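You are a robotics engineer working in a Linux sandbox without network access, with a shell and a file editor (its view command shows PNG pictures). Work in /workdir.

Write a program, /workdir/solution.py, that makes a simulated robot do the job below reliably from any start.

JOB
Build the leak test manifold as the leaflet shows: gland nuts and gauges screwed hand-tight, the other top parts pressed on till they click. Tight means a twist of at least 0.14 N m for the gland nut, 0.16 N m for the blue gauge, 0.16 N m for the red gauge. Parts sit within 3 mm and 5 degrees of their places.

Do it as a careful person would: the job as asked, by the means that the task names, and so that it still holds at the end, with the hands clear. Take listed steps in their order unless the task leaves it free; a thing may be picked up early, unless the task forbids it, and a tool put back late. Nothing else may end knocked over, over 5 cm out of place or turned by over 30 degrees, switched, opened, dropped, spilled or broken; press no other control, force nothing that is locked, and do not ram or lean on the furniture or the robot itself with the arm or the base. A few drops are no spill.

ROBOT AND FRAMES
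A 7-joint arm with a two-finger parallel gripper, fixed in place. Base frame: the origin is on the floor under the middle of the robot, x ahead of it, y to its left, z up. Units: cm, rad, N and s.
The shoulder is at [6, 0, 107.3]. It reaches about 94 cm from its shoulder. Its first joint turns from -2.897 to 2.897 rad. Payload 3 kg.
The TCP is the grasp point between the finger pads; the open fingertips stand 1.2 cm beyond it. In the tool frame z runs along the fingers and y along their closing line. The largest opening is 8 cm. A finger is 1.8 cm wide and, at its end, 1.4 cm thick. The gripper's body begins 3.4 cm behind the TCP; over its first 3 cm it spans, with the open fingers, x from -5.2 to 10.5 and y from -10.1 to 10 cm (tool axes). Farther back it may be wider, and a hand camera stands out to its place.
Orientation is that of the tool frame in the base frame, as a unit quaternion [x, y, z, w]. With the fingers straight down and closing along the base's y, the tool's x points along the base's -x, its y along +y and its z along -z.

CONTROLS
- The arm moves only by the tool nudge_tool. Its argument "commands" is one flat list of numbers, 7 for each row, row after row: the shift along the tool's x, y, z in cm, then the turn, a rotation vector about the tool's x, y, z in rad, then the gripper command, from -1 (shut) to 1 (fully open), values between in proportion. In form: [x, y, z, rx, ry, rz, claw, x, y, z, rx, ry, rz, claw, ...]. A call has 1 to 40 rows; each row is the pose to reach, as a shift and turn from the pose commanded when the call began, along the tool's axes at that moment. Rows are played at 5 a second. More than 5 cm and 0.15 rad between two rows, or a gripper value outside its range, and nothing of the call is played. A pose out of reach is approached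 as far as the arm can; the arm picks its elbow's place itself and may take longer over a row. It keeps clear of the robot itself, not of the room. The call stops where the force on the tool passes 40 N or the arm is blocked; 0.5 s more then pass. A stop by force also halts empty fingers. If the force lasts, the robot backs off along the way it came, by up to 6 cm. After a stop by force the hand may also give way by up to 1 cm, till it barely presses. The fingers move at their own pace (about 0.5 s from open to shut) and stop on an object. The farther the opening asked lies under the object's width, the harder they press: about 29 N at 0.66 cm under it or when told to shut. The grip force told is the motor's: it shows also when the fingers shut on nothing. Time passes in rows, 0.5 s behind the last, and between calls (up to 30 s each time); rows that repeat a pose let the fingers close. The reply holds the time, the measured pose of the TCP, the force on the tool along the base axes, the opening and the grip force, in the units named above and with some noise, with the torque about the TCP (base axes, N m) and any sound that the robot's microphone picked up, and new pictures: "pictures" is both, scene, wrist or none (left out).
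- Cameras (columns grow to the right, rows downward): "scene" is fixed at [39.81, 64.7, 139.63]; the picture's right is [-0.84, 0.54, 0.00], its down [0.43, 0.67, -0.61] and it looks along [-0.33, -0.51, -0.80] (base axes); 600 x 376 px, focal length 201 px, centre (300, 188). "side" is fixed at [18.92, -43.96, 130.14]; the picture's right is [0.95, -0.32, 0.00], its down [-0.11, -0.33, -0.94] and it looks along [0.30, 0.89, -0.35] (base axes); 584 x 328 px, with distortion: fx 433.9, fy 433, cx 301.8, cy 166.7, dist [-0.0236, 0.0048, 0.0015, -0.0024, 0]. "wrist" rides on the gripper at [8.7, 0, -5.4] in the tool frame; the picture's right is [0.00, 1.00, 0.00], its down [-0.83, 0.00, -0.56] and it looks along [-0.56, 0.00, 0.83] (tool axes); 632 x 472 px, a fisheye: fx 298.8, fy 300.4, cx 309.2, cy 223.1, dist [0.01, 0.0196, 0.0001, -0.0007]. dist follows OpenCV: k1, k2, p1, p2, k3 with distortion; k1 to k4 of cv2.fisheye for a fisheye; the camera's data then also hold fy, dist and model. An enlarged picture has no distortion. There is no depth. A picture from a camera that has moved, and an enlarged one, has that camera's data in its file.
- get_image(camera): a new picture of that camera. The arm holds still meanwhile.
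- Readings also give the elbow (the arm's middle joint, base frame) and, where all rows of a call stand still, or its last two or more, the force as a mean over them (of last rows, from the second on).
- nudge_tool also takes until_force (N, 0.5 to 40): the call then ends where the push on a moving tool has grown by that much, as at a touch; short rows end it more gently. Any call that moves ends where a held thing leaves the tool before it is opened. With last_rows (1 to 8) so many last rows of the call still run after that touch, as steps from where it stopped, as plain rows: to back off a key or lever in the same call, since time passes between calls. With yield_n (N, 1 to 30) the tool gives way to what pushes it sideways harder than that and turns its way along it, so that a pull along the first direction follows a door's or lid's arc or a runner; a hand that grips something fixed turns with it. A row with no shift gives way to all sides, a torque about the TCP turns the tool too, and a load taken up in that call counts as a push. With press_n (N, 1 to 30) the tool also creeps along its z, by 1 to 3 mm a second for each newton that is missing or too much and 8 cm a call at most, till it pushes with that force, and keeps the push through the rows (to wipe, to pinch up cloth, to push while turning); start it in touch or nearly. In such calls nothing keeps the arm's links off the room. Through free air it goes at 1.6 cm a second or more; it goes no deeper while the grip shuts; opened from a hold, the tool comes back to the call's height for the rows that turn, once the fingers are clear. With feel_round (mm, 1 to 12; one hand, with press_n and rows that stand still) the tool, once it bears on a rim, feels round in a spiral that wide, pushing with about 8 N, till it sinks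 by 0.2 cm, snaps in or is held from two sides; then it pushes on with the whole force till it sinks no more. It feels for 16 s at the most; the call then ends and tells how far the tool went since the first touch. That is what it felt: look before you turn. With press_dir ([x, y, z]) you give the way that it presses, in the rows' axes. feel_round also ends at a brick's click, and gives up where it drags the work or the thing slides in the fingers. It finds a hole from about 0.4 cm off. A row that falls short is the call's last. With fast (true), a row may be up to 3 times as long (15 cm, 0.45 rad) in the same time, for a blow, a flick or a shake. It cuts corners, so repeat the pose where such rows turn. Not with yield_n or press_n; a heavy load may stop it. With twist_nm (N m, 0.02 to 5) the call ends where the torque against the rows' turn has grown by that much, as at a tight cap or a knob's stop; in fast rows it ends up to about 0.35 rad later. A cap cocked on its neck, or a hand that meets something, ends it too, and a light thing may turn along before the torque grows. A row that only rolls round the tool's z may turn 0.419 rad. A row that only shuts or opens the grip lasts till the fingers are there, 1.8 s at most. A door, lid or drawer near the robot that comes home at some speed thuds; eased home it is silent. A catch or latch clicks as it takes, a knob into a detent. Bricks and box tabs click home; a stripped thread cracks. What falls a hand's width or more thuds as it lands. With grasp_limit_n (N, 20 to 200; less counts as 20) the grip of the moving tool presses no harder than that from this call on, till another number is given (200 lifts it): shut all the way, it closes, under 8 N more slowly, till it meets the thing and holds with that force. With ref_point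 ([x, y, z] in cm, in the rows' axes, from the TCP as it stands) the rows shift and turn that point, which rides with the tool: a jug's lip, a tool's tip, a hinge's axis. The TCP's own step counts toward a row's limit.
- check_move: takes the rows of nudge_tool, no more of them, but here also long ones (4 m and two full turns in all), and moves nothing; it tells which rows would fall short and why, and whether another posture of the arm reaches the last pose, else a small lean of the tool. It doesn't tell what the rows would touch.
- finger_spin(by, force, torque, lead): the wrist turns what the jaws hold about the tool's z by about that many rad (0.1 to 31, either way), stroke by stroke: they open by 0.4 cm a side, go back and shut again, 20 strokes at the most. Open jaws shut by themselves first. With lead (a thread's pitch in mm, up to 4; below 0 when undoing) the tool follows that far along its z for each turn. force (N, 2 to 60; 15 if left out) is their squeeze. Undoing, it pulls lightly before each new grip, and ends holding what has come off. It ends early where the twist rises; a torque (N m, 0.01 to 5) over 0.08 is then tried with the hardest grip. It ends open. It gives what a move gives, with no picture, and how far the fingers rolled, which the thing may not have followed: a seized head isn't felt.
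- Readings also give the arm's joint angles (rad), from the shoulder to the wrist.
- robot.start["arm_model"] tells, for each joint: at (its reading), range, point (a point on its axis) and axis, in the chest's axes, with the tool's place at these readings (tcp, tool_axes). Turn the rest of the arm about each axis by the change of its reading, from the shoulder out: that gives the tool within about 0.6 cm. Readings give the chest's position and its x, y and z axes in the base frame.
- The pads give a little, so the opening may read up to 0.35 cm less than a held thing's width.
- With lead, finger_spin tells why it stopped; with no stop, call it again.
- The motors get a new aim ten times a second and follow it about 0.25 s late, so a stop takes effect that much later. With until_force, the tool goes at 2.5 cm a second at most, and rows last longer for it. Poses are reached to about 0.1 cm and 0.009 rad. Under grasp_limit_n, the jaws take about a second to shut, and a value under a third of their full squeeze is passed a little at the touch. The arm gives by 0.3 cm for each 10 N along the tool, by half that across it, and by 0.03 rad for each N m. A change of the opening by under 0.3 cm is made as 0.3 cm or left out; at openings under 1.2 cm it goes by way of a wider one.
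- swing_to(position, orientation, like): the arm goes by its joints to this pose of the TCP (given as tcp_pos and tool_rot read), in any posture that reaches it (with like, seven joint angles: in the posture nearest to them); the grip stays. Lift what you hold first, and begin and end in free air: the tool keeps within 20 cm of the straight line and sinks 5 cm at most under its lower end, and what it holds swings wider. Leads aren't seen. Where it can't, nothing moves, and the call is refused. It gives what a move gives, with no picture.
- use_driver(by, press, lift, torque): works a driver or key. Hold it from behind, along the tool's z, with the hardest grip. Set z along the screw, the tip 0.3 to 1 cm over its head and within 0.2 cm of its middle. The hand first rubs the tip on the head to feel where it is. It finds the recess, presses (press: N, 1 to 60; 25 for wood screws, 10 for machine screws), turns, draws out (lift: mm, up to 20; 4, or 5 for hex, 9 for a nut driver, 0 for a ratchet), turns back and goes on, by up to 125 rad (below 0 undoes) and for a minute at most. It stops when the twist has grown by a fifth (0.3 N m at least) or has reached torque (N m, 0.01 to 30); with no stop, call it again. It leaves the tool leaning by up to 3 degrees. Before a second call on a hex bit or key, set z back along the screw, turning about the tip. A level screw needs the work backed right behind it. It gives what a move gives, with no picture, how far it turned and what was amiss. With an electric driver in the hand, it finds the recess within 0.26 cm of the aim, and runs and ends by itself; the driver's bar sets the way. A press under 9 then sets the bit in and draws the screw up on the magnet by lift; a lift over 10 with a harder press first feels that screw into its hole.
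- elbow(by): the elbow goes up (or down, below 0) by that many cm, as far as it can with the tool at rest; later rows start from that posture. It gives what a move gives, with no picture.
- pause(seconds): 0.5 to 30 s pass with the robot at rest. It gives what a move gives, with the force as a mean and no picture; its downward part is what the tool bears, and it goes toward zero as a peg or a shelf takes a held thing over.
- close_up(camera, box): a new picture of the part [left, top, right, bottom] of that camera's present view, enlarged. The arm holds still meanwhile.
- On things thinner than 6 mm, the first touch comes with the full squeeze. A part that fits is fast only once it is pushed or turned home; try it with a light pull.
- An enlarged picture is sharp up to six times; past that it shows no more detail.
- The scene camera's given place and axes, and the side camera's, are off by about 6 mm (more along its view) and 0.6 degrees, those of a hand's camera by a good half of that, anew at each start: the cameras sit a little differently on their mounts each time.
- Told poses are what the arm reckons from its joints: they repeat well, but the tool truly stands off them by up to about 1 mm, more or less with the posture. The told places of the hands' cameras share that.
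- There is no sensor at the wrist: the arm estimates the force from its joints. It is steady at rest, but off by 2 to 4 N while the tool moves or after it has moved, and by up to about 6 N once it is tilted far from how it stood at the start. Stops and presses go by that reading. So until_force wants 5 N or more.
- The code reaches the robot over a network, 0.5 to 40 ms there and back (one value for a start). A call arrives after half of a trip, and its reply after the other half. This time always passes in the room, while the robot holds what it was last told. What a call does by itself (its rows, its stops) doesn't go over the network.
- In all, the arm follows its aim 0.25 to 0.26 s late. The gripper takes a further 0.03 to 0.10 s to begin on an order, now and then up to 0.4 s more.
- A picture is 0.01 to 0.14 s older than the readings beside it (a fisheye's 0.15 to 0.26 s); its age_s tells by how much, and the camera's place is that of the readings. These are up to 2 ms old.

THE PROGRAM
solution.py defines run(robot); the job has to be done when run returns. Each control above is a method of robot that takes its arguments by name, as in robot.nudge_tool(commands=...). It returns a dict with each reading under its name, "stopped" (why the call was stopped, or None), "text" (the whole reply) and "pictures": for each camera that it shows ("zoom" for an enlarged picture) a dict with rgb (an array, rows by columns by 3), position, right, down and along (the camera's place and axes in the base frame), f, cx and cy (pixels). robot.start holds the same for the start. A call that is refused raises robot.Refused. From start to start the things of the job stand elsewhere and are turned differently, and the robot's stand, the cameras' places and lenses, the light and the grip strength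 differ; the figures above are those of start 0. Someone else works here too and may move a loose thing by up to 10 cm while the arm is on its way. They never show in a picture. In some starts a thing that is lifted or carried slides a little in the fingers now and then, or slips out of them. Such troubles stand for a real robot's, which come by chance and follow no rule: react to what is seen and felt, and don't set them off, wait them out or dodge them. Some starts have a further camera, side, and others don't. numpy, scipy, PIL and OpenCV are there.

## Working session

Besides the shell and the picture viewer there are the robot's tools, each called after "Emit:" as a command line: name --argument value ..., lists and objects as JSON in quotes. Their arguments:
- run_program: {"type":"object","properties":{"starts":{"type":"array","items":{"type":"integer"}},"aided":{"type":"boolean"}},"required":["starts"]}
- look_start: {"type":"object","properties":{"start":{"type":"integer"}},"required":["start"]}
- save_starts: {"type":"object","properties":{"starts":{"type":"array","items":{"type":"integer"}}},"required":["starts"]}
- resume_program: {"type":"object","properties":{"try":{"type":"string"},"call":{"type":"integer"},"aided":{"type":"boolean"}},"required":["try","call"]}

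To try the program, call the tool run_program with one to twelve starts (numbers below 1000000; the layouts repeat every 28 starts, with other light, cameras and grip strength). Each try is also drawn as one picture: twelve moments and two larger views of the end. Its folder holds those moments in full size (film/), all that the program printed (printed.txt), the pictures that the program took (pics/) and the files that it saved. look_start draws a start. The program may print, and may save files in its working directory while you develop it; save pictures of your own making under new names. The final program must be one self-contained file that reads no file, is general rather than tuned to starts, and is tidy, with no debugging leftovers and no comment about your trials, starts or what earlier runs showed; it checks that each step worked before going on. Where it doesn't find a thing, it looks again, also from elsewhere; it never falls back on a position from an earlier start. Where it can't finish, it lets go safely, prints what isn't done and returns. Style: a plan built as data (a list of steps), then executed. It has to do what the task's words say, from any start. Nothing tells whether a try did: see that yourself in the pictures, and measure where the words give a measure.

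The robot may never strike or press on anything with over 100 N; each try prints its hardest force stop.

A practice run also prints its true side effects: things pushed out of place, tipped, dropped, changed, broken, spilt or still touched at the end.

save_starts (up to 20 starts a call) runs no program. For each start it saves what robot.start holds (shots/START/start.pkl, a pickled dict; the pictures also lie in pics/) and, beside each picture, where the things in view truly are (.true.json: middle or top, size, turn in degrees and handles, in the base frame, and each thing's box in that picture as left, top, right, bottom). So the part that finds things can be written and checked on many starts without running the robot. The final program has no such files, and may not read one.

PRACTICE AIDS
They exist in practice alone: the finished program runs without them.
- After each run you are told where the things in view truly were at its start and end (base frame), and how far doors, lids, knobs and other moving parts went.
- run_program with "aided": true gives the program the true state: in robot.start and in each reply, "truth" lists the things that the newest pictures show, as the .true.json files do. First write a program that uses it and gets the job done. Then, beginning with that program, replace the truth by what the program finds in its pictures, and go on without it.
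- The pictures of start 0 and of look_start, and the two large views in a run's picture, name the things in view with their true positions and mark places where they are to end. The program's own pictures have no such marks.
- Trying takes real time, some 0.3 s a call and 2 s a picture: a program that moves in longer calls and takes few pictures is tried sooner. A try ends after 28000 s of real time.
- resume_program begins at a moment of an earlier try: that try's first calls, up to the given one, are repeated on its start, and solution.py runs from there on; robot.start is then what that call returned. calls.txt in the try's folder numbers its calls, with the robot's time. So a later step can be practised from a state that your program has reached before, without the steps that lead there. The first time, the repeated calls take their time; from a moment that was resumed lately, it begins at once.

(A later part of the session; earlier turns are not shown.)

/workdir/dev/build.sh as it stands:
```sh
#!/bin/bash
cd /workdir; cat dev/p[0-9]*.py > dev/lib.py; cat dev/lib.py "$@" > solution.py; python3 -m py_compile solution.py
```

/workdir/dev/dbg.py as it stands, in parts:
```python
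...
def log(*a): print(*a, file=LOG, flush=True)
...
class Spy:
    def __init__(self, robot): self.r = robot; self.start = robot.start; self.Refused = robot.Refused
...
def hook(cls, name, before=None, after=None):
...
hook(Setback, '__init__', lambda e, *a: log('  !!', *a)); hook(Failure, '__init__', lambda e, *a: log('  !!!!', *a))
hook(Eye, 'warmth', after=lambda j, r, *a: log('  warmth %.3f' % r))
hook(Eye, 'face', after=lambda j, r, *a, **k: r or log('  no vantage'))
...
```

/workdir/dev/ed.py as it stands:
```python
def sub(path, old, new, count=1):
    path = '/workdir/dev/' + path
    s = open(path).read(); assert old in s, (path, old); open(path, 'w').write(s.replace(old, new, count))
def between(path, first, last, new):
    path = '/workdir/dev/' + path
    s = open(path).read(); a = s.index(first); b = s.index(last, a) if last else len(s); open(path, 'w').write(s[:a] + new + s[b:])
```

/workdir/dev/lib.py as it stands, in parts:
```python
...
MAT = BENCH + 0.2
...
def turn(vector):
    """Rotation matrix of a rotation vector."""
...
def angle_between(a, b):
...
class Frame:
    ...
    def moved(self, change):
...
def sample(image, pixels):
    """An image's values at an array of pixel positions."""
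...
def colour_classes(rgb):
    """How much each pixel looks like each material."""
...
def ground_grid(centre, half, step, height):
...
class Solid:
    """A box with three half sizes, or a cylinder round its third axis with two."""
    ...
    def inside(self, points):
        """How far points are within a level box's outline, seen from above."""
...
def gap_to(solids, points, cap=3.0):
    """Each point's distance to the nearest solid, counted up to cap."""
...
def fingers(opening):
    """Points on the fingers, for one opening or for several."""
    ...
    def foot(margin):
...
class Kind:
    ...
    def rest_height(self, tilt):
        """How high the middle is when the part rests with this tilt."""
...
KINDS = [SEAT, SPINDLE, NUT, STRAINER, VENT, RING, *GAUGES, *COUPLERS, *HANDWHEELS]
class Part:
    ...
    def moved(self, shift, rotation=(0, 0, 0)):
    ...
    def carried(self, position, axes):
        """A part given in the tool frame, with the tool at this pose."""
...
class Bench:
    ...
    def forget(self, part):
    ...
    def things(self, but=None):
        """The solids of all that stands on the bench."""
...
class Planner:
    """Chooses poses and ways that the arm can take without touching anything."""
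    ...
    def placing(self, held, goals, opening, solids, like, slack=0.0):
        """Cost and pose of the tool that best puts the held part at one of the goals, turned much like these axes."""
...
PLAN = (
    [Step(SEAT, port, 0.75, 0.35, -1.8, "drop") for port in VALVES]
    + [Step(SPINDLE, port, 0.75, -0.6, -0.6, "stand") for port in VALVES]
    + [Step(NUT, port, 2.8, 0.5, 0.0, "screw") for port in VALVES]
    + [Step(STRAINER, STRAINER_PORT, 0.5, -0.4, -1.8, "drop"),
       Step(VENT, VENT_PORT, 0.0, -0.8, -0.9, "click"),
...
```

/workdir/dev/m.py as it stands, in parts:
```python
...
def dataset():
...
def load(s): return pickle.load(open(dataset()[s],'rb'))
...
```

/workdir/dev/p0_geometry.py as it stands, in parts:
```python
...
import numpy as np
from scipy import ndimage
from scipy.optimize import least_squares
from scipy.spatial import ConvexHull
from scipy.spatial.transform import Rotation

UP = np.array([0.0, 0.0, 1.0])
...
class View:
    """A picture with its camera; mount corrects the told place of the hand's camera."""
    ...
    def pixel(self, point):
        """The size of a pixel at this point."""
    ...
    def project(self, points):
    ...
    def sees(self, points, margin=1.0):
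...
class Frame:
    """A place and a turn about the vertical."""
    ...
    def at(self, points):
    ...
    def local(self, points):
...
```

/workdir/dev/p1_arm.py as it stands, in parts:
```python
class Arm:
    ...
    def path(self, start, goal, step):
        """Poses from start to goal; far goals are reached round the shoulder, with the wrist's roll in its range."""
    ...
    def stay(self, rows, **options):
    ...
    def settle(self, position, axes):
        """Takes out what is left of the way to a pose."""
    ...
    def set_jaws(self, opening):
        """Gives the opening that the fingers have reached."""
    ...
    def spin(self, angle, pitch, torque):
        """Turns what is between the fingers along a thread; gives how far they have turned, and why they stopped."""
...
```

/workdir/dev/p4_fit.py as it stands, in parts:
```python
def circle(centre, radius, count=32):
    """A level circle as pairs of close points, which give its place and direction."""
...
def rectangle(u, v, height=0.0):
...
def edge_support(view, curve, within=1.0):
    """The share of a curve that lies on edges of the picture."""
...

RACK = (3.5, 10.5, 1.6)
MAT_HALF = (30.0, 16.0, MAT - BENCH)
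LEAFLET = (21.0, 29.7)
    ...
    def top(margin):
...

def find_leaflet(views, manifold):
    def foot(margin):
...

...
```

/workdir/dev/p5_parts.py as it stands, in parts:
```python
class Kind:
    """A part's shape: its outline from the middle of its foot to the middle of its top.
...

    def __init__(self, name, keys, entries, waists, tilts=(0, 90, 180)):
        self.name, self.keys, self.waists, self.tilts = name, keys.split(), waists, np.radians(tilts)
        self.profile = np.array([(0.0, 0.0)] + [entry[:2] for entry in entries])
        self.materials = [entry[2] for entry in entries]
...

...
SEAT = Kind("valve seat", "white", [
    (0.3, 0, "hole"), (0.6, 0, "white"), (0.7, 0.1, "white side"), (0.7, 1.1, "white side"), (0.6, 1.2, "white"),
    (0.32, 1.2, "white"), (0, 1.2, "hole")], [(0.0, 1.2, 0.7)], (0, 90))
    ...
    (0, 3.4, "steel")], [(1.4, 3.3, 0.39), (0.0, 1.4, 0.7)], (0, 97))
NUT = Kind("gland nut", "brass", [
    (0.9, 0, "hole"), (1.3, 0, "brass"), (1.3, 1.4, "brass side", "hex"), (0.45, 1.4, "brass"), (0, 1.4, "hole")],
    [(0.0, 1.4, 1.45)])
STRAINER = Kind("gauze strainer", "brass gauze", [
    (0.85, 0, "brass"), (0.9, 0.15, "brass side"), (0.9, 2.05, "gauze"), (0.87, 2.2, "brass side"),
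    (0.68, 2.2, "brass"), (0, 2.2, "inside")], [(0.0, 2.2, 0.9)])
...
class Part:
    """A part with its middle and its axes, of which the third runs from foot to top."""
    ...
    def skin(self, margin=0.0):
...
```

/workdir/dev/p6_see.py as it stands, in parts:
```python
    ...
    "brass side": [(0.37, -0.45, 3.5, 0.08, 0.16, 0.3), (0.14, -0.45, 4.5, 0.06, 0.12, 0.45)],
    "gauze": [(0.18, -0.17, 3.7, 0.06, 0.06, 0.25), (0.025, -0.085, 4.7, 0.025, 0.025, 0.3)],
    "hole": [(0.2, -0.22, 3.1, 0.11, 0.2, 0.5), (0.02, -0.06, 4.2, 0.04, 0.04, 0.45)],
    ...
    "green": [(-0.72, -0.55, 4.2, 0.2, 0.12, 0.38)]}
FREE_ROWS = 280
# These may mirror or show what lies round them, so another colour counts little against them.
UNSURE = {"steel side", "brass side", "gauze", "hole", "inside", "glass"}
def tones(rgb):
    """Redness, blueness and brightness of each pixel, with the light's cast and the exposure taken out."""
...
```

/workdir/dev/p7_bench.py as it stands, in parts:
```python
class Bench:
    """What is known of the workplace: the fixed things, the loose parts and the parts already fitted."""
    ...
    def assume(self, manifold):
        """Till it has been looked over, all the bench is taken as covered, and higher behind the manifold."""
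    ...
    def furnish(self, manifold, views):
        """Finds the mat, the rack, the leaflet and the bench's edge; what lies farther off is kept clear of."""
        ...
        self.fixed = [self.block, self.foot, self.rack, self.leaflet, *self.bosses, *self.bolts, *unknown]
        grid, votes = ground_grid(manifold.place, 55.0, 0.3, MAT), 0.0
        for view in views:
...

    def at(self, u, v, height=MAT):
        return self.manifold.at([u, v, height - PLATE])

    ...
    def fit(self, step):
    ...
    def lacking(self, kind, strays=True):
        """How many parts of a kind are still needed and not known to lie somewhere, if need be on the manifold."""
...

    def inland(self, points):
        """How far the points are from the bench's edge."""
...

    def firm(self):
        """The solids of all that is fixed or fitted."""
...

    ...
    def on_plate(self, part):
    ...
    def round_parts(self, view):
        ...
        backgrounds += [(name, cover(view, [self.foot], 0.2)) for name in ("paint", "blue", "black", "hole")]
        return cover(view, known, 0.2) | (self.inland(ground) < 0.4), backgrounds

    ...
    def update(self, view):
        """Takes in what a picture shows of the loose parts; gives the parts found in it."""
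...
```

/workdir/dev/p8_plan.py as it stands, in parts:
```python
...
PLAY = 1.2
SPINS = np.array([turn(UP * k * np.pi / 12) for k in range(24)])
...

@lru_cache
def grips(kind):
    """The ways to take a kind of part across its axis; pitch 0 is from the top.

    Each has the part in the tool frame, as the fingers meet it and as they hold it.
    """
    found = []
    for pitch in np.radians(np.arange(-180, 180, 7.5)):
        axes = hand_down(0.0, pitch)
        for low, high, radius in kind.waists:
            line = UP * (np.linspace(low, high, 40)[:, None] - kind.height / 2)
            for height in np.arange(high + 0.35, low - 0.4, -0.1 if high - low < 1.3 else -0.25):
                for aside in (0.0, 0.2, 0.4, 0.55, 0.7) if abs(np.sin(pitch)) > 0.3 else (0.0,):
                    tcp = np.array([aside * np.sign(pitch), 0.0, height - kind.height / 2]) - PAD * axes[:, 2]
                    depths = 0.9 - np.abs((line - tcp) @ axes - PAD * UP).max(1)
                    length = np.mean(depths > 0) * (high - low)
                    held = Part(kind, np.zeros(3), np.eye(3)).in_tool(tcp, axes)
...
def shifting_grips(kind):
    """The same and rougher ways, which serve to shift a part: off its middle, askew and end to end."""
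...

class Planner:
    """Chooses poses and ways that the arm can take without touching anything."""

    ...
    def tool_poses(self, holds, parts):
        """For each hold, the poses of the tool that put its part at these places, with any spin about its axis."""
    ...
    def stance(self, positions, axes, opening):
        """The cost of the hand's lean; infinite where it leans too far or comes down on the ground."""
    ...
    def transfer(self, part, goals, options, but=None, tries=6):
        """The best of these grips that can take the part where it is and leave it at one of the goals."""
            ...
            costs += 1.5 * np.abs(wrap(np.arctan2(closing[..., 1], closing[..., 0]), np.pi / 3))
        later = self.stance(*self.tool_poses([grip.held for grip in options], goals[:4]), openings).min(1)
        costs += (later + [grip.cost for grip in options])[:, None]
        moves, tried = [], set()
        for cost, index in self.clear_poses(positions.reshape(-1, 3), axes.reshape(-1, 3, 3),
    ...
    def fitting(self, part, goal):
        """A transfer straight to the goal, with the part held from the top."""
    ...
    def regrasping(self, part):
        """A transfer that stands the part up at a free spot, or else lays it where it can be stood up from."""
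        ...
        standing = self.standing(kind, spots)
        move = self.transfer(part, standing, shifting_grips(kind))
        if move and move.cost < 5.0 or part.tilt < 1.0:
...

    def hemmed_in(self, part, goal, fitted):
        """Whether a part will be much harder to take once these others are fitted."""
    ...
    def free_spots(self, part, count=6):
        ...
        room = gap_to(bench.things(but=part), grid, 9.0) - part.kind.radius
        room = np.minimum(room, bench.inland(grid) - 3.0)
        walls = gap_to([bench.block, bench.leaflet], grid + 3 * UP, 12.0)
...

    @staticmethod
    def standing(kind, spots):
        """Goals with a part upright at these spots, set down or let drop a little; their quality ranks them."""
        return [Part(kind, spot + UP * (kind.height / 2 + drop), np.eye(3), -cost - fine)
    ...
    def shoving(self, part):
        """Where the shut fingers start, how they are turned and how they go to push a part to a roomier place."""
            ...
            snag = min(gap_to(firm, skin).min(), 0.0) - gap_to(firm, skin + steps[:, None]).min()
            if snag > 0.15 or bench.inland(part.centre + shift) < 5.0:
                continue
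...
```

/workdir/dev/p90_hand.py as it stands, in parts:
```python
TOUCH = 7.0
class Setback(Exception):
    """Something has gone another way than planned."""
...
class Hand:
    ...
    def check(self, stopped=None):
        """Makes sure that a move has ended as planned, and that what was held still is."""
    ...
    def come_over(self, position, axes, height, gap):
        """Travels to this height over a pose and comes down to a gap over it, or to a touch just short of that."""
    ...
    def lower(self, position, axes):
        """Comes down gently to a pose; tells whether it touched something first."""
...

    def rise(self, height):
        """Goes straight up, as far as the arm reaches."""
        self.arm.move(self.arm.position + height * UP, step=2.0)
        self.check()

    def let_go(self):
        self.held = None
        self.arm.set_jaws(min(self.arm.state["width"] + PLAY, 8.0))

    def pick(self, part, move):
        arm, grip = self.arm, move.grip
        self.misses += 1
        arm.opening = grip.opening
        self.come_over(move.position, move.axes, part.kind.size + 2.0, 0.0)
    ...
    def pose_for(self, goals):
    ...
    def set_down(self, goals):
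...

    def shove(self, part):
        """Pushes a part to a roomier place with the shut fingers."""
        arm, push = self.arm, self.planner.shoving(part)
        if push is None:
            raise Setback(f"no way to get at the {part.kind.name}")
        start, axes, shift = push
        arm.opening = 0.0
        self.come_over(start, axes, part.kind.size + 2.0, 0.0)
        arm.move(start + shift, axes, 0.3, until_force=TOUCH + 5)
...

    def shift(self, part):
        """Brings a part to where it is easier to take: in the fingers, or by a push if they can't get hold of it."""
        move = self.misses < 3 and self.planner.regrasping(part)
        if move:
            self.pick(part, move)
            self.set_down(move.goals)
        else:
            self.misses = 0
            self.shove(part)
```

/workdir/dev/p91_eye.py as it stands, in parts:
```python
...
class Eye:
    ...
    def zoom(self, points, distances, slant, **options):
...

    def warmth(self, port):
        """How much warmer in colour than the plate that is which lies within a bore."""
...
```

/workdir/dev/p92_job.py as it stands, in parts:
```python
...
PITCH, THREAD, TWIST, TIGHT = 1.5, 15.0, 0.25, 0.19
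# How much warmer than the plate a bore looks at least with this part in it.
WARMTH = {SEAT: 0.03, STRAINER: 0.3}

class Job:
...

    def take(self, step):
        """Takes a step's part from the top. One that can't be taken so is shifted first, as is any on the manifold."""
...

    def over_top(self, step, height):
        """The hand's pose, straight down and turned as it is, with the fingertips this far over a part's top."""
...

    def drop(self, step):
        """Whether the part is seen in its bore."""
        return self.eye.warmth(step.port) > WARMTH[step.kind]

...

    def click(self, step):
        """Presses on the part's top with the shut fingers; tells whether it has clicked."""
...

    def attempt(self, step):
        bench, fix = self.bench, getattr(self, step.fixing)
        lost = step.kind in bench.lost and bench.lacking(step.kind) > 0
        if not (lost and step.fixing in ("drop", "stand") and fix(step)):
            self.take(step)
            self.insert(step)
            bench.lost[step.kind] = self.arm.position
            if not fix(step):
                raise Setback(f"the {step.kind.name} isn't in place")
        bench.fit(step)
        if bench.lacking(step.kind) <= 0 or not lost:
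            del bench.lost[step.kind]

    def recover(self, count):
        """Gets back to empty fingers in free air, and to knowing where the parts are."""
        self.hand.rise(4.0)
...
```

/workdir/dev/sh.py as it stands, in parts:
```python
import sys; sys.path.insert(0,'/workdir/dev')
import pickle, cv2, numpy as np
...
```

View /workdir/pics/m.png

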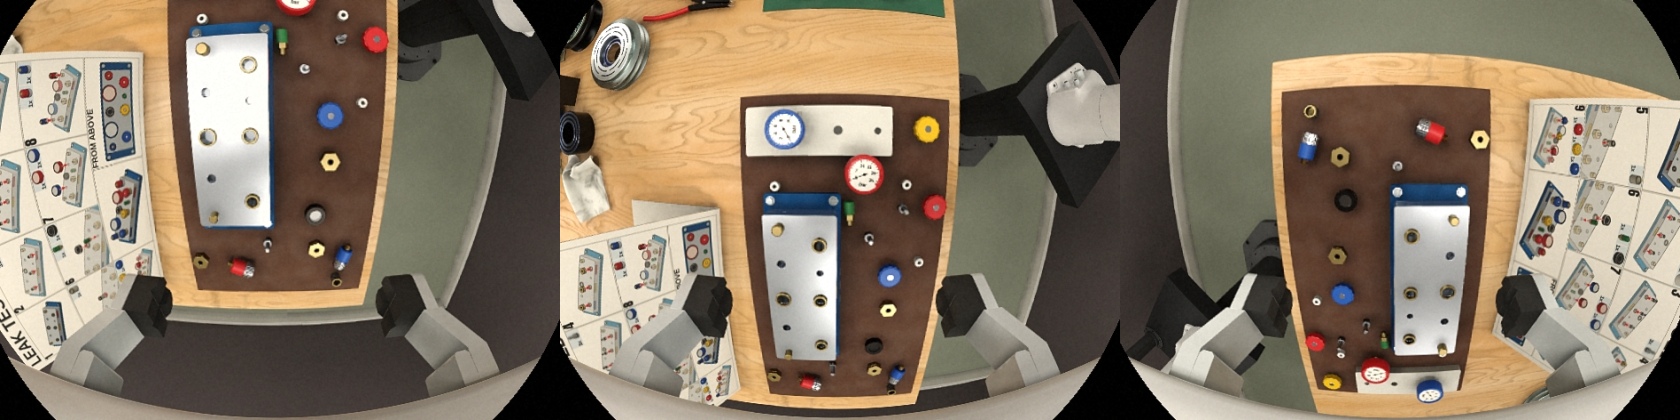

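```bash
cd /workdir/dev && cat > /tmp/e.py <<'EOF'
import sys; sys.path.insert(0,'/workdir/dev')
from ed import *
# bench outline
between('p7_bench.py', '        grid, votes = ground_grid(manifold.place, 55.0', '    def at(self, u, v', '        self.top = find_top(views, self.mat)\n\n')
between('p7_bench.py', '    def inland(self, points):', '    def firm(', '')
sub('p7_bench.py', 'self.inland(ground) < 0.4', 'self.top.inside(ground) < 0.4')
sub('p8_plan.py', 'bench.inland(grid)', 'bench.top.inside(grid)')
sub('p8_plan.py', 'bench.inland(part.centre + shift)', 'bench.top.inside(part.centre + shift)')
sub('p0_geometry.py', 'from scipy import ndimage\n', '')
sub('p0_geometry.py', 'from scipy.spatial import ConvexHull\n', '')
sub('p4_fit.py', 'def find_leaflet(', '''def find_top(views, mat):
    """The bench's top: as far as bare wood goes on from each side of the mat."""
    beyond, reach = np.arange(1.0, 25.0, 0.25), np.zeros((2, 2))
    for axis, (side, way) in product((0, 1), enumerate((-1, 1))):
        outward = np.multiply.outer(way * (mat.half[axis] + beyond), mat.axes[:, axis])
        strips = mat.centre + outward[:, None] + np.linspace(-1, 1, 60)[:, None] * (mat.axes * mat.half)[:, 1 - axis]
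        votes = 0.0
        for view in views:
            pixels = view.project(strips)
            wood = colour_classes(sample(view.rgb, pixels))["wood"]
            votes = votes + view.sees(strips) * (pixels[..., 1] < FREE_ROWS) * (wood - 0.4)
        reach[axis, side] = beyond[np.argmin(np.r_[(votes[:-1] > 0).mean(1) > 0.15, False])]
    return Solid(mat.centre + mat.axes[:, :2] @ (reach @ [-0.5, 0.5]), mat.axes, mat.half + [*reach.mean(1), 0.0])


def find_leaflet(''')
sub('p6_see.py', 'FREE_ROWS = 280\n', '')
sub('p4_fit.py', 'RACK = (3.5, 10.5, 1.6)\n', "# The hand hides what is below this row of its camera's pictures.\nFREE_ROWS = 280\nRACK = (3.5, 10.5, 1.6)\n")
# nut with a hollow foot
sub('p5_parts.py', 'def __init__(self, name, keys, entries, waists, tilts=(0, 90, 180)):', 'def __init__(self, name, keys, entries, waists, tilts=(0, 90, 180), hollow=0.0):')
sub('p5_parts.py', 'np.array([(0.0, 0.0)] + [entry[:2]', 'np.array([(0.0, hollow)] + [entry[:2]')
between('p5_parts.py', 'NUT = Kind(', 'STRAINER = Kind', '''NUT = Kind("gland nut", "brass", [
    (0.47, 1.05, "hole"), (1.08, 0, "cup"), (1.3, 0, "brass"), (1.3, 1.4, "brass side", "hex"), (0.45, 1.4, "brass"),
    (0, 1.4, "hole")], [(0.0, 1.4, 1.45)], hollow=1.05)
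''')
sub('p6_see.py', '''    "gauze": [''', '''    "cup": [(0.11, -0.39, 4.9, 0.04, 0.07, 0.32), (0.01, -0.17, 5.55, 0.03, 0.1, 0.16),
            (0.2, -0.6, 4.3, 0.07, 0.15, 0.45)],
    "gauze": [''')
# bore test
between('p91_eye.py', '    def warmth(self, port):', None, '''    def filling(self, port):
        """How filled a bore looks: warmer in colour than the plate, or with the edge of a small hole in it."""
        frame = self.bench.manifold
        view = self.zoom(frame.at(port) + rectangle(3.5, 3.5), (17, 20, 24, 30), 0.0)
        if view is None:
            raise Setback("no place to look into the bore from")
        inner, plate = frame.at([*port[:2], -0.6]), frame.at([*port[:2], 0.0])
        within, round_it = (view.project(np.vstack([circle(centre, radius)[:, 0] for radius in radii]))
                            for centre, radii in ((inner, (0.42, 0.47, 0.52)), (plate, (1.4, 1.7, 2.0, 2.3))))
        glare = sample(view.rgb, round_it).max(-1)
        warmth = tones(view.shade - 12) @ np.float32([1, -1, 0])
        excess = np.median(sample(warmth, within)) - np.median(sample(warmth, round_it[glare <= max(244, glare.min())]))
        hole = max(edge_support(view, circle(centre, 0.31), 0.035 / view.pixel(inner))
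                   for centre in ground_grid(inner, 0.12, 0.04, inner[2]).reshape(-1, 3))
        return excess + 0.12 * hole
''')
sub('p92_job.py', '''# How much warmer than the plate a bore looks at least with this part in it.
WARMTH = {SEAT: 0.03, STRAINER: 0.3}''', '''# How filled a bore looks at least with this part in it.
FILLED = {SEAT: 0.075, STRAINER: 0.3}''')
sub('p92_job.py', 'self.eye.warmth(step.port) > WARMTH[step.kind]', 'self.eye.filling(step.port) > FILLED[step.kind]')
sub('dbg.py', "hook(Eye, 'warmth', after=lambda j, r, *a: log('  warmth %.3f' % r))", "hook(Eye, 'filling', after=lambda j, r, *a: log('  filling %.3f' % r))")
# hand
between('p90_hand.py', '    def rise(self, height):', '    def let_go', '''    def rise(self, height):
        """Goes straight up, as far as the arm reaches, and gently at first; what is stuck fast is let go."""
        arm, goal = self.arm, self.arm.position + height * UP
        if arm.opening < 0.3:
            arm.move(arm.position + min(height, 1.0) * UP, step=0.3, until_force=2 * TOUCH)
            if arm.state["stopped"] and arm.state["width"] > 0.3:
                self.let_go()
                raise Setback("the fingers have hold of something that is stuck")
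            self.check()
        arm.move(goal, step=2.0)
        self.check()

''')
sub('p90_hand.py', '''        """Pushes a part to a roomier place with the shut fingers."""
        arm, push = self.arm, self.planner.shoving(part)
        if push is None:
            raise Setback(f"no way to get at the {part.kind.name}")
        start, axes, shift = push
        arm.opening = 0.0
''', '''        """Pushes a part to a roomier place with the shut fingers."""
        arm = self.arm
        arm.opening, self.misses = 0.0, 0
''')
sub('p90_hand.py', 'def shove(self, part):', 'def shove(self, part, start, axes, shift):')
between('p90_hand.py', '    def shift(self, part):', None, '''    def shift(self, part):
        """Brings a part to where it is easier to take, by a push if no grip will do; tells whether there was a way."""
        move = self.planner.regrasping(part)
        push = (not move or self.misses > 2) and self.planner.shoving(part)
        if push:
            self.shove(part, *push)
        elif move:
            self.pick(part, move)
            self.set_down(move.goals)
        return bool(push or move)
''')
# job
between('p92_job.py', '    def take(self, step):', '    def over_top', '''    def free(self, part):
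        """Shifts a part, or else one of those that hem it in."""
        if self.hand.shift(part):
            return
        gaps = {other: gap_to(other.solids, part.skin(), 20.0).min() for other in self.bench.loose if other is not part}
        for guess in sorted(gaps, key=gaps.get)[:4]:
            other = self.eye.inspect(guess)
            if other and self.hand.shift(other):
                return
        raise Setback(f"no way to get at the {part.kind.name}")

    def take(self, step):
        """Takes a step's part from the top. One that can't be taken so is shifted first, as is any on the manifold."""
        bench, hand = self.bench, self.hand
        for _ in range(8):
            strays = [part for part in bench.loose if bench.on_plate(part)]
            part = self.eye.inspect(strays[0]) if strays else self.eye.find(step.kind)
            if part is None:
                raise Setback(f"the {strays[0].kind.name} isn't where it was")
            direct = not strays and not bench.on_plate(part) and hand.misses <= 2
            move = direct and self.planner.fitting(part, bench.goal(step, step.entry))
            if move:
                return hand.pick(part, move)
            self.free(part)
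        raise Setback(f"no way to take the {step.kind.name}")

    def insert(self, step):
        """Brings the held part into its port, by feel where it meets the rim, and lets it go there."""
        arm, hand = self.arm, self.hand
        above, drops = step.mouth - step.entry, step.fixing == "drop"
        position, axes = hand.pose_for([self.bench.goal(step, step.entry)])
        hand.come_over(position, axes, above + 1.5, above + 0.4)
        arm.clicked = False
        beyond, slack = (0.0, 0.14) if drops else (0.6, np.clip(above / 2, 0.3, 0.6))
        for push in (8, 8, 12, 16, 0):
            touched = arm.clicked or hand.lower(np.r_[arm.position[:2], position[2] - beyond], axes)
            if not touched and not drops:
                raise Setback(f"the {step.kind.name} meets nothing in its port")
            if arm.clicked or arm.position[2] < position[2] + slack:
                return hand.let_go()
            if push:
                arm.stay(3, press_n=push, feel_round=3.5)
                hand.check()
        raise Setback(f"the {step.kind.name} doesn't go in")

    def take_back(self, step):
        """Shuts the fingers on a part that is still between them at its port; tells whether it was."""
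        arm, hand = self.arm, self.hand
        if abs(arm.set_jaws(0.0) - hand.width) > 0.35:
            arm.set_jaws(hand.width + PLAY)
            return False
        hand.held = hand.last_held
        return True

''')
between('p92_job.py', '    def drop(self, step):', '    def click(self', '''    def is_in(self, step):
        """Whether a part that needs no fastening is seen in its bore, or its stem is felt to stand there."""
        if step.fixing == "drop":
            return self.eye.filling(step.port) > FILLED[step.kind]
        goal = self.bench.goal(step, step.entry)
        move = self.planner.fitting(goal, goal)
        if move is None:
            return False
        self.arm.opening = move.grip.opening
        self.hand.come_over(move.position, move.axes, 1.0, 0.0)
        width = self.arm.set_jaws(0.0)
        self.arm.set_jaws(move.grip.opening)
        return abs(width - move.grip.width + 0.1) < 0.25

    def drop(self, step):
        """Whether the part has dropped from between the fingers into its bore."""
        self.hand.rise(0.45)
        return not self.hand.take_back() and self.is_in(step)

    def stand(self, step):
        return self.is_in(step)

    def screw(self, step):
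        """Screws the part down; tells whether it has run its thread's length and is tight. If not, takes it off."""
        self.arm.settle(*self.over_top(step, -0.8))
        turned, stopped = self.arm.spin(2 * THREAD, PITCH, TWIST)
        slipped = re.search(r"([\\d.]+) N m", stopped or "")
        if stopped and turned > THREAD and (float(slipped[1]) > TIGHT if slipped else "torque" in stopped):
            return True
        self.arm.spin(-turned - 3.0, PITCH, 2 * TWIST)
        self.hand.take_back(self.bench.goal(step, step.entry))
        return False

''')
between('p92_job.py', '    def take_back(self, step):', '    def over_top', '')
sub('p92_job.py', '''        self.hand.rise(0.45)
        return not self.hand.take_back() and self.is_in(step)''', '''        self.hand.rise(0.45)
        return not self.hand.take_back(self.bench.goal(step, step.mouth)) and self.is_in(step)''')
sub('p90_hand.py', '    def pick(self, part, move):', '''    def take_back(self, part):
        """Shuts the fingers where the part that they last held may still be; tells whether they have it."""
        arm = self.arm
        if abs(arm.set_jaws(0.0) - self.width) > 0.35:
            self.let_go()
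            return False
        self.held = Part(part.kind, [0.0, 0.0, arm.position[2] - part.centre[2]], arm.axes.T @ part.axes)
        return True

    def pick(self, part, move):''')
between('p92_job.py', '    def attempt(self, step):', '    def recover(', '''    def attempt(self, step):
        """Does a step, unless a part that had got away has fallen into its port."""
        bench = self.bench
        lost = step.kind in bench.lost and bench.lacking(step.kind) > 0
        if not (lost and step.fixing in ("drop", "stand") and self.is_in(step)):
            self.take(step)
            self.insert(step)
            bench.lost[step.kind] = self.arm.position
            if not getattr(self, step.fixing)(step):
                raise Setback(f"the {step.kind.name} isn't in place")
        bench.fit(step)
        if bench.lacking(step.kind) <= 0 or not lost:
            del bench.lost[step.kind]

''')
EOF
python3 /tmp/e.py && ./build.sh dev/dbg.py && cat > t44.py <<'EOF'
from sh import *
from m import dataset, load
import glob
C=pickle.load(open('calib.pkl','rb'))
for s in dataset():
    d=load(s); m,p,yaw=C[s]; b=Bench([]); b.assume(Frame(p,yaw)); b.furnish(b.manifold,[View(v['pic'],m) for v in d['views'] if v['tag']=='full'])
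    c=b.manifold.local(b.top.centre); print(s,(c[:2]-b.top.half[:2]).round(1),(c[:2]+b.top.half[:2]).round(1),end=' | ')
print()
d=shots('026_start5'); F=Frame(*d['manifold'])
for x in d['shots']:
    if x['step']==6 and 235<x['call']<280 or x['step'] in (6,) and x['call']<235:
        b=bench_at(x); b.top=Solid(b.at(0,0),F.axes,(35,24,1)); b.loose=[p for p in b.loose if not(p.kind is NUT and x['call']<260)]
        f=b.update(view_of(x)); print(x['call'],[(F.local(p.centre).round(1),int(np.degrees(p.tilt)),round(p.quality,2)) for p in f if p.kind is NUT])
EOF
python3 t44.py
```

```text
0 [-35.3 -24.8] [44.  18.7] | 1 [-35.3 -24.5] [38.7 34.3] | 2 [-35.2 -24.5] [44.3 34.3] | 4 [-35.3 -24.7] [44.5 34.3] | 5 [-35.3 -24.6] [44.2 34.1] | 6 [-35.3 -24.5] [43.9 31.2] | 7 [-35.3 -24.7] [44.2 34.3] | 8 [-35.3 -24.4] [36.7 34.3] | 9 [-35.3 -24.5] [43.9 34.2] | 11 [-35.2 -24.6] [44.3 34.4] | 12 [-35.3 -24.8] [44.  34.2] | 14 [-35.5 -24.5] [44.3 16.7] | 17 [-35.2 -24.5] [44.3 34.2] | 18 [-35.5 -24.8] [44.8 34.2] | 20 [-35.2 -24.5] [44.3 19.3] | 22 [-35.1 -24.7] [44.4 34.3] | 26 [-35.4 -24.5] [44.1 34.3] | 
227 [(array([-25.1, -12.9,  -3.7]), 0, np.float64(0.69))]
239 [(array([-27.8,  -9.9,  -3.7]), 0, np.float64(0.68)), (array([-18.3, -19.4,  -3.7]), 0, np.float64(0.84))]
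241 [(array([-27.9, -10. ,  -3.7]), 177, np.float64(0.65))]
243 [(array([-27.9, -10. ,  -3.7]), 176, np.float64(0.67))]
245 [(array([-27.8, -10. ,  -3.7]), 177, np.float64(0.64))]
271 [(array([ -5.1, -14.4,  -3.7]), 0, np.float64(0.68))]
273 []
275 []
277 [(array([-9. , -3. ,  0.7]), 177, np.float64(0.3))]
279 []
```

```bash
cd /workdir/dev
cat > t45.py <<'EOF'
from sh import *
import time
from multiprocessing import Pool
cv2.setNumThreads(1)
def one(job):
    s,ki,tilt,uv,yaw=job; kind=KINDS[ki]
    d=shots(f'026_start{s}'); k=next(i for i,st in enumerate(PLAN) if st.kind is kind); b,c=bench_of(d,k); a=arm_from(d,c); P=Planner(a,b); F=b.manifold
    b.top=Solid(b.at(4.4,4.8),F.axes,(39.7,29.4,1))
    b.loose=[p for p in b.loose if p.kind is not kind and np.linalg.norm(p.centre-b.at(*uv))>6]
    t=np.radians(tilt); part=Part(kind,b.at(*uv)+UP*kind.rest_height(t),turn(yaw*UP)@turn([0,t,0]),.6); out=[]; t0=time.time()
    for _ in range(5):
        b.loose.append(part)
        m=P.fitting(part,b.goal(PLAN[k],PLAN[k].entry))
        if m: out.append('FIT%.0f'%m.cost); break
        m=P.regrasping(part)
        if not m:
            push=P.shoving(part)
            if not push: out.append('STUCK'); break
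            b.forget(part); part=part.moved(push[2]); out.append('push'); continue
        b.forget(part); pose=P.placing(m.grip.held,m.goals,m.grip.width+PLAY,b.things(),m.axes,.3); new=m.grip.held.carried(*pose[1:])
        drop=new.centre[2]-MAT-kind.rest_height(new.tilt)
        out.append('%s(p%d c%.0f%s%s)'%('S' if new.tilt<.3 else 'L',np.degrees(m.grip.pitch),m.cost,' drop%.1f'%drop if drop>.1 else '',' ends' if abs(m.grip.held.axes[1,2])>.9 else '')); part=new.moved(-UP*drop)
    return s,kind.name,tilt,' '.join(out),'%.0fs'%(time.time()-t0)
if __name__=='__main__':
    rng=np.random.default_rng(1)
    jobs=[(s,ki,int(round(np.degrees(t))),uv,rng.uniform(0,6.3)) for s,uv in ((7,(-10,-15)),(13,(8,-16))) for ki in (0,1,2,3,4,5,6,8,10) for t in KINDS[ki].tilts[1:]]
    for r in Pool(2).imap(one,jobs): print(*r,flush=True)
EOF
timeout 550 python3 t45.py
```

```text
7 valve seat 90 push push push push push 4s
7 valve spindle 97 L(p97 c11) S(p59 c9 drop1.1) FIT0 2s
7 gland nut 90 L(p-75 c10) S(p59 c8 drop0.7) FIT1 1s
7 gland nut 180 push push push push push 3s
7 gauze strainer 90 L(p-90 c8) S(p-37 c7 drop0.4) FIT1 2s
7 gauze strainer 180 L(p-119 c12) S(p59 c6 drop0.4) FIT1 1s
7 safety vent 90 S(p59 c3) FIT0 0s
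7 safety vent 180 L(p-119 c8) S(p59 c3) FIT0 1s
7 sight ring 90 S(p-37 c7 drop0.3) FIT1 1s
7 sight ring 180 L(p150 c13) S(p-37 c7 drop0.3) FIT1 1s
7 blue gauge 46 S(p37 c1) FIT0 0s
7 blue gauge 90 S(p-37 c2) FIT0 0s
7 blue gauge 180 L(p-127 c6) S(p59 c2) FIT0 1s
7 blue coupler 90 S(p59 c3) FIT0 0s
7 blue handwheel 45 S(p-22 c1) FIT0 0s
7 blue handwheel 90 L(p-82 c9) S(p-37 c6 drop0.4) FIT0 2s
7 blue handwheel 180 L(p-127 c12) S(p-37 c6 drop0.4) FIT0 2s
13 valve seat 90 push push push push push 4s
13 valve spindle 97 L(p-97 c10) S(p59 c9 drop1.1) FIT0 2s
13 gland nut 90 S(p-37 c9 drop0.7) FIT1 1s
13 gland nut 180 push push push push push 3s
13 gauze strainer 90 S(p-37 c7 drop0.4) FIT1 1s
13 gauze strainer 180 L(p-119 c12) S(p59 c6) FIT1 1s
13 safety vent 90 L(p-90 c5) S(p59 c3) FIT0 1s
13 safety vent 180 L(p-119 c9) S(p59 c3) FIT0 1s
13 sight ring 90 S(p59 c7 drop0.7) FIT1 1s
13 sight ring 180 L(p150 c13) S(p59 c7 drop0.7) FIT1 1s
13 blue gauge 46 FIT1 0s
13 blue gauge 90 S(p59 c3) FIT0 0s
13 blue gauge 180 L(p-127 c6) S(p-37 c2) FIT0 1s
13 blue coupler 90 S(p59 c3) FIT0 0s
13 blue handwheel 45 FIT2 0s
13 blue handwheel 90 S(p59 c8 drop0.4) FIT0 1s
13 blue handwheel 180 L(p-127 c13) S(p-37 c7 drop0.4) FIT0 2s
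```

```bash
cd /workdir/dev && for s in 5 8; do sed -n '/== 5 /,/== 6 /p' ../runs/026_start$s/log.txt | grep -v "^     #" | cut -c1-150; done; cat > /tmp/e.py <<'EOF'
import sys; sys.path.insert(0,'/workdir/dev')
from ed import *
sub('p8_plan.py', '''class Planner:''', '''@lru_cache
def righting_grips(kind):
    """The same and ways that leave a squat part a little aslant, from where it falls on its foot."""
    slant = 0.45 * np.arctan2(kind.profile[kind.profile[:, 1] == 0, 0].max(), kind.height / 2)
    return shifting_grips(kind) + [
        grip._replace(held=grip.held.moved(0.0, [0.0, np.sign(grip.pitch) * slant, 0.0]), cost=grip.cost + 1.0)
        for grip in grips(kind) if slant > 0.25 and 0.55 < abs(grip.pitch) < 1.35]


def with_drops(goals):
    """These goals, and less good ones over them from which the part falls the last bit."""
    return [Part(goal.kind, goal.centre + drop * UP, goal.axes, goal.quality - fine)
            for goal in goals for drop, fine in ((0.0, 0.0), (0.35, 2.0), (0.7, 3.0), (1.1, 4.0))]


class Planner:''')
sub('p8_plan.py', '''        later = self.stance(*self.tool_poses([grip.held for grip in options], goals[:4]), openings).min(1)
''', '''        later = self.stance(*self.tool_poses([grip.held for grip in options], goals[:4]), openings)
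        later = (later - np.repeat([goal.quality for goal in goals[:4]], len(SPINS))).min(1)
''')
between('p8_plan.py', '        move = self.transfer(part, standing, shifting_grips(kind))', '    def hemmed_in', '''        move = self.transfer(part, standing, righting_grips(kind))
        if move and move.cost < 5.0 or part.tilt < 1.0:
            return move
        turning = [grip for grip in righting_grips(kind) if 0.55 < abs(grip.pitch) < 1.35]
        onward = [(self.transfer(goal, standing, turning, part, 1), goal) for goal in self.lying(kind, spots)]
        lying = [Part(kind, goal.centre, goal.axes, -then.cost) for then, goal in onward
                 if then and (move is None or then.cost < move.cost - 2.0)]
        return lying and self.transfer(part, with_drops(lying), shifting_grips(kind)) or move

''')
between('p8_plan.py', '        """Goals with a part upright at these spots', '    @staticmethod\n    def lying', '''        """Goals with a part upright at these spots; their quality ranks them."""
        return with_drops([Part(kind, spot + UP * kind.height / 2, np.eye(3), -cost) for spot, cost in spots])

''')
sub('t45.py', "new=m.grip.held.carried(*pose[1:])", "new=m.grip.held.carried(*pose[1:]); real=m.grip.met.carried(*pose[1:])")
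sub('t45.py', "' ends' if abs(m.grip.held.axes[1,2])>.9 else ''", "' lean%d/%d t%d'%(np.degrees(angle_between(m.axes[:,2],-UP)),np.degrees(angle_between(pose[2][:,2],-UP)),np.degrees(real.tilt))")
EOF
python3 /tmp/e.py; ./build.sh dev/dbg.py; timeout 550 python3 t45.py
```

```text
== 5 valve spindle call 154 clock 256.1 real 356
  inspect red gauge [24.5 -5.3] z87.08 tilt 0 q0.38 moved 0.1  err [-0.03 -0.1  -0.02] tilt 0
  inspect valve seat None at [32.5 -8.6] z84.70 tilt 90 q0.04  None
  inspect valve spindle [33.2 -8.6] z84.65 tilt 97 q0.44 moved 0.1  err [-0.06  0.    0.05] tilt 98
  pick pitch -82 lean 14 cost 11.3 w 1.40 held [-0.77  0.    0.7 ] 
  set_down
  inspect valve spindle [ 21.4 -18. ] z84.85 tilt 96 q0.34 moved 0.8  err [-0.45  0.35  0.05] tilt 98
  pick pitch 59 lean 26 cost 8.8 w 1.40 held [0.74 0.   0.63] rough
  set_down
  inspect valve spindle [ 15.6 -16.7] z85.90 tilt 0 q0.50 moved 0.9  err [-0.04  0.    0.  ] tilt 0
  pick pitch 0 lean 0 cost 0.3 w 0.78 held [0.   0.   1.45] 
  insert
  stand
== 6 gland nut call 225 clock 379.9 real 478
== 5 valve spindle call 139 clock 224.6 real 308
  inspect valve spindle None at [32.4 -7.1] z85.70 tilt 0 q0.11  None
  scan [32.4 -7.1] [] []
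  inspect valve spindle [33.1 -7.1] z84.65 tilt 97 q0.33 moved 0.0  err [0.06 0.08 0.05] tilt 98
  pick pitch -90 lean 7 cost 10.8 w 1.40 held [-0.95  0.    0.65] 
  set_down
  inspect valve spindle [  6.1 -16. ] z84.85 tilt 96 q0.29 moved 0.5  err [ 0.38 -0.28  0.05] tilt 98
  pick pitch 59 lean 27 cost 9.6 w 1.40 held [0.74 0.   0.63] rough
  set_down
  inspect valve spindle [  5.9 -16.6] z85.90 tilt 0 q0.48 moved 0.8  err [ 0.03 -0.02  0.  ] tilt 0
  pick pitch 0 lean 0 cost 0.3 w 0.78 held [0.   0.   1.45] 
  insert
  stand
== 6 gland nut call 201 clock 324.8 real 410
7 valve seat 90 S(p59 c7 lean30/39 t20) FIT2 3s
7 valve spindle 97 L(p97 c11 lean0/0 t97) S(p59 c9 drop1.1 lean27/59 t9) FIT0 3s
7 gland nut 90 S(p-52 c4 lean37/24 t27) FIT1 0s
7 gland nut 180 L(p150 c11 drop0.3 lean29/60 t89) S(p-52 c3 lean37/24 t27) FIT1 2s
7 gauze strainer 90 L(p-90 c3 lean0/0 t89) S(p-45 c3 lean45/28 t16) FIT1 2s
7 gauze strainer 180 L(p-119 c8 lean60/30 t89) S(p-45 c3 lean45/28 t16) FIT1 2s
7 safety vent 90 S(p59 c3 lean30/59 t0) FIT0 0s
7 safety vent 180 L(p-119 c8 lean60/30 t89) S(p59 c3 lean30/59 t0) FIT0 2s
7 sight ring 90 S(p-45 c3 lean45/15 t29) FIT1 0s
7 sight ring 180 L(p150 c8 lean29/60 t89) S(p-52 c2 lean37/22 t29) FIT1 2s
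7 blue gauge 46 S(p37 c1 lean8/37 t0) FIT0 0s
7 blue gauge 90 S(p-37 c2 lean52/37 t0) FIT0 0s
7 blue gauge 180 L(p-127 c6 lean52/37 t89) S(p59 c2 lean30/59 t0) FIT0 1s
7 blue coupler 90 S(p59 c3 lean30/59 t0) FIT0 0s
7 blue handwheel 45 S(p-22 c1 lean22/22 t0) FIT0 0s
7 blue handwheel 90 S(p-52 c5 lean38/34 t17) FIT0 0s
7 blue handwheel 180 L(p-127 c8 lean52/37 t89) S(p-45 c2 lean44/27 t17) FIT0 3s
13 valve seat 90 S(p67 c7 drop0.3 lean22/47 t20) FIT2 3s
13 valve spindle 97 L(p-97 c10 lean4/0 t97) S(p59 c9 drop1.1 lean27/59 t9) FIT0 3s
13 gland nut 90 S(p-45 c4 lean45/17 t27) FIT1 0s
13 gland nut 180 L(p150 c12 drop0.3 lean29/60 t90) S(p-45 c4 lean45/17 t27) FIT1 2s
13 gauze strainer 90 S(p-45 c3 lean45/28 t16) FIT1 0s
13 gauze strainer 180 L(p-119 c8 lean60/30 t89) S(p-45 c3 lean44/28 t16) FIT1 2s
13 safety vent 90 L(p-90 c5 lean0/0 t89) S(p59 c3 lean30/59 t0) FIT0 1s
13 safety vent 180 L(p-119 c9 lean60/30 t89) S(p59 c3 lean30/59 t0) FIT0 2s
13 sight ring 90 S(p59 c3 lean30/30 t29) FIT1 0s
13 sight ring 180 L(p150 c8 lean29/60 t90) S(p59 c3 lean30/30 t29) FIT1 2s
13 blue gauge 46 FIT1 0s
13 blue gauge 90 S(p52 c3 lean37/52 t0) FIT0 0s
13 blue gauge 180 L(p-127 c6 lean52/37 t89) S(p-37 c2 lean52/37 t0) FIT0 1s
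13 blue coupler 90 S(p59 c3 lean30/59 t0) FIT0 0s
13 blue handwheel 45 FIT2 0s
13 blue handwheel 90 S(p67 c4 lean22/49 t17) FIT0 0s
13 blue handwheel 180 L(p-127 c9 lean52/37 t89) S(p-45 c3 lean45/27 t17) FIT0 3s
```

```bash
cd /workdir && for s in 5 7 8; do echo "-- $s"; grep -B7 -A6 "slipped out" runs/026_start$s/log.txt | grep -v "recover\|until_f\|insert" | cut -c1-170; done
```

```text
-- 5
  inspect gland nut [-25.1 -12.9] z84.88 tilt 1 q0.69 moved 0.1  err [-0.08 -0.18 -0.02] tilt 0
  pick pitch 0 lean 0 cost 0.7 w 2.90 held [0.  0.  0.8] 
     #229 elbow by=10 [46.55, 62.02, 89.2] F [0.7, 0.9, 0.4] w 4.08  {'out of reach, ': 'row 1'}
     #234 nudge [46.59, 62.05, 85.64] F [-0.3, -0.1, -0.4] w 2.56  
     #236 nudge [46.59, 62.06, 92.22] F [0.2, 1.3, -0.4] w 0.0 row 3: the held thing left the tool 
  !! the gland nut has slipped out
  scan [-25.1 -12.9] 13.0 0.15 [] []
  inspect gland nut [-27.7 -10. ] z84.89 tilt 1 q0.29 moved 0.1  
  pick pitch 0 lean 0 cost 1.1 w 2.90 held [0.  0.  0.8] 
     #252 nudge [49.51, 64.64, 85.67] F [0.7, 0.7, -0.2] w 2.56  
--
  scan [9. 0.] 6.5 0.15 [('gland nut', 1)] []
  inspect gland nut [ -4.9 -14.4] z84.88 tilt 0 q0.76 moved 0.0  err [ 0.08 -0.1  -0.02] tilt 0
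  pick pitch 0 lean 0 cost 0.8 w 2.90 held [0.  0.  0.8] 
     #465 nudge [45.07, 41.96, 85.71] F [0.8, 1.2, 0.6] w 2.56  
     #467 nudge [45.04, 41.93, 90.71] F [0.5, 0.8, -0.6] w 0.0 row 2: the held thing left the tool 
  !! the gland nut has slipped out
  scan [ -5.  -14.4] 13.0 0.15 [('gland nut', 1)] []
  scan [ -5.  -14.4] 7.0 0.15 [('gland nut', 1)] []
  scan [0. 0.] 6.5 0.15 [('gland nut', 1)] []
  scan [-9. -0.] 6.5 0.15 [('gland nut', 1)] []
  scan [9. 0.] 6.5 0.15 [('gland nut', 1)] []
-- 7
  inspect blue coupler [ 15.8 -16.7] z86.51 tilt 1 q0.66 moved 0.1  err [-0.03  0.11  0.01] tilt 0
  pick pitch 0 lean 0 cost 0.0 w 2.40 held [0.   0.   0.95] 
     #426 nudge [48.88, 42.88, 87.45] F [0.1, 0.5, 0.7] w 2.32  
     #428 nudge [48.9, 42.94, 97.5] F [0.8, 0.8, 0.2] w 0.0 row 4: the held thing left the tool 
  !! the blue coupler has slipped out
  scan [ 15.8 -16.7] 13.0 0.15 [] []
  inspect blue coupler [ 15.7 -16.7] z86.50 tilt 0 q0.65 moved 0.1  err [-0.15 -0.12  0.  ] tilt 0
  pick pitch 0 lean 0 cost 0.0 w 2.40 held [0.   0.   0.95] 
     #437 nudge [48.77, 42.88, 87.47] F [-0.3, 0.5, 1.3] w 2.32  
--
== 15 red coupler call 452 clock 1103.8 real 1261
  inspect red coupler [-25.3 -17.6] z85.57 tilt 90 q0.64 moved 0.3  err [-0.18  0.   -0.03] tilt 90
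  pick pitch -82 lean 8 cost 4.2 w 2.70 held [0.67 0.   0.54] 
     #457 nudge [8.55, 41.67, 85.96] F [0.9, 0.5, 1.5] w 2.6  
  set_down
     #462 nudge [13.37, 42.46, 88.09] F [-0.5, 0.0, 0.5] w 0.0 row 3: the held thing left the tool 
  !! the red coupler has slipped out
  scan [-19.7 -16.9] 13.0 0.15 [] []
  inspect red coupler [-18.5 -16.9] z85.54 tilt 90 q0.63 moved 0.2  err [0.07 0.   0.04] tilt 90
  pick pitch 59 lean 30 cost 3.1 w 2.70 held [-0.62  0.    1.07] 
     #472 nudge [13.82, 41.76, 86.15] F [1.3, 0.1, -0.3] w 2.6  
-- 8
     #360 nudge press_n=18 [56.75, 37.49, 92.63] F [-6.2, -4.4, 18.6] w 0.0  {'heard': 'snap'}
== 11 sight ring call 362 clock 801.9 real 938
  inspect sight ring [-28.1 -11.3] z84.90 tilt 0 q0.59 moved 0.3  err [0.02 0.03 0.  ] tilt 0
  pick pitch -14 lean 14 cost 1.3 w 3.32 held [0.21 0.   1.02] 
     #371 nudge [48.16, 70.01, 85.93] F [-0.6, -1.3, -0.7] w 3.18  
     #372 nudge [48.19, 69.96, 87.95] F [-1.0, -1.1, -3.0] w 0.0 row 2: the held thing left the tool 
  !! the sight ring has slipped out
  scan [-28.  -11.3] 13.0 0.15 [] []
  inspect sight ring [-28.2 -11.5] z84.90 tilt 0 q0.75 moved 0.1  err [-0.02  0.01  0.  ] tilt 0
  pick pitch -14 lean 14 cost 1.3 w 3.32 held [0.21 0.   1.02] 
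     #386 nudge [48.04, 70.18, 86.03] F [-0.5, -1.0, -1.2] w 3.15  
```

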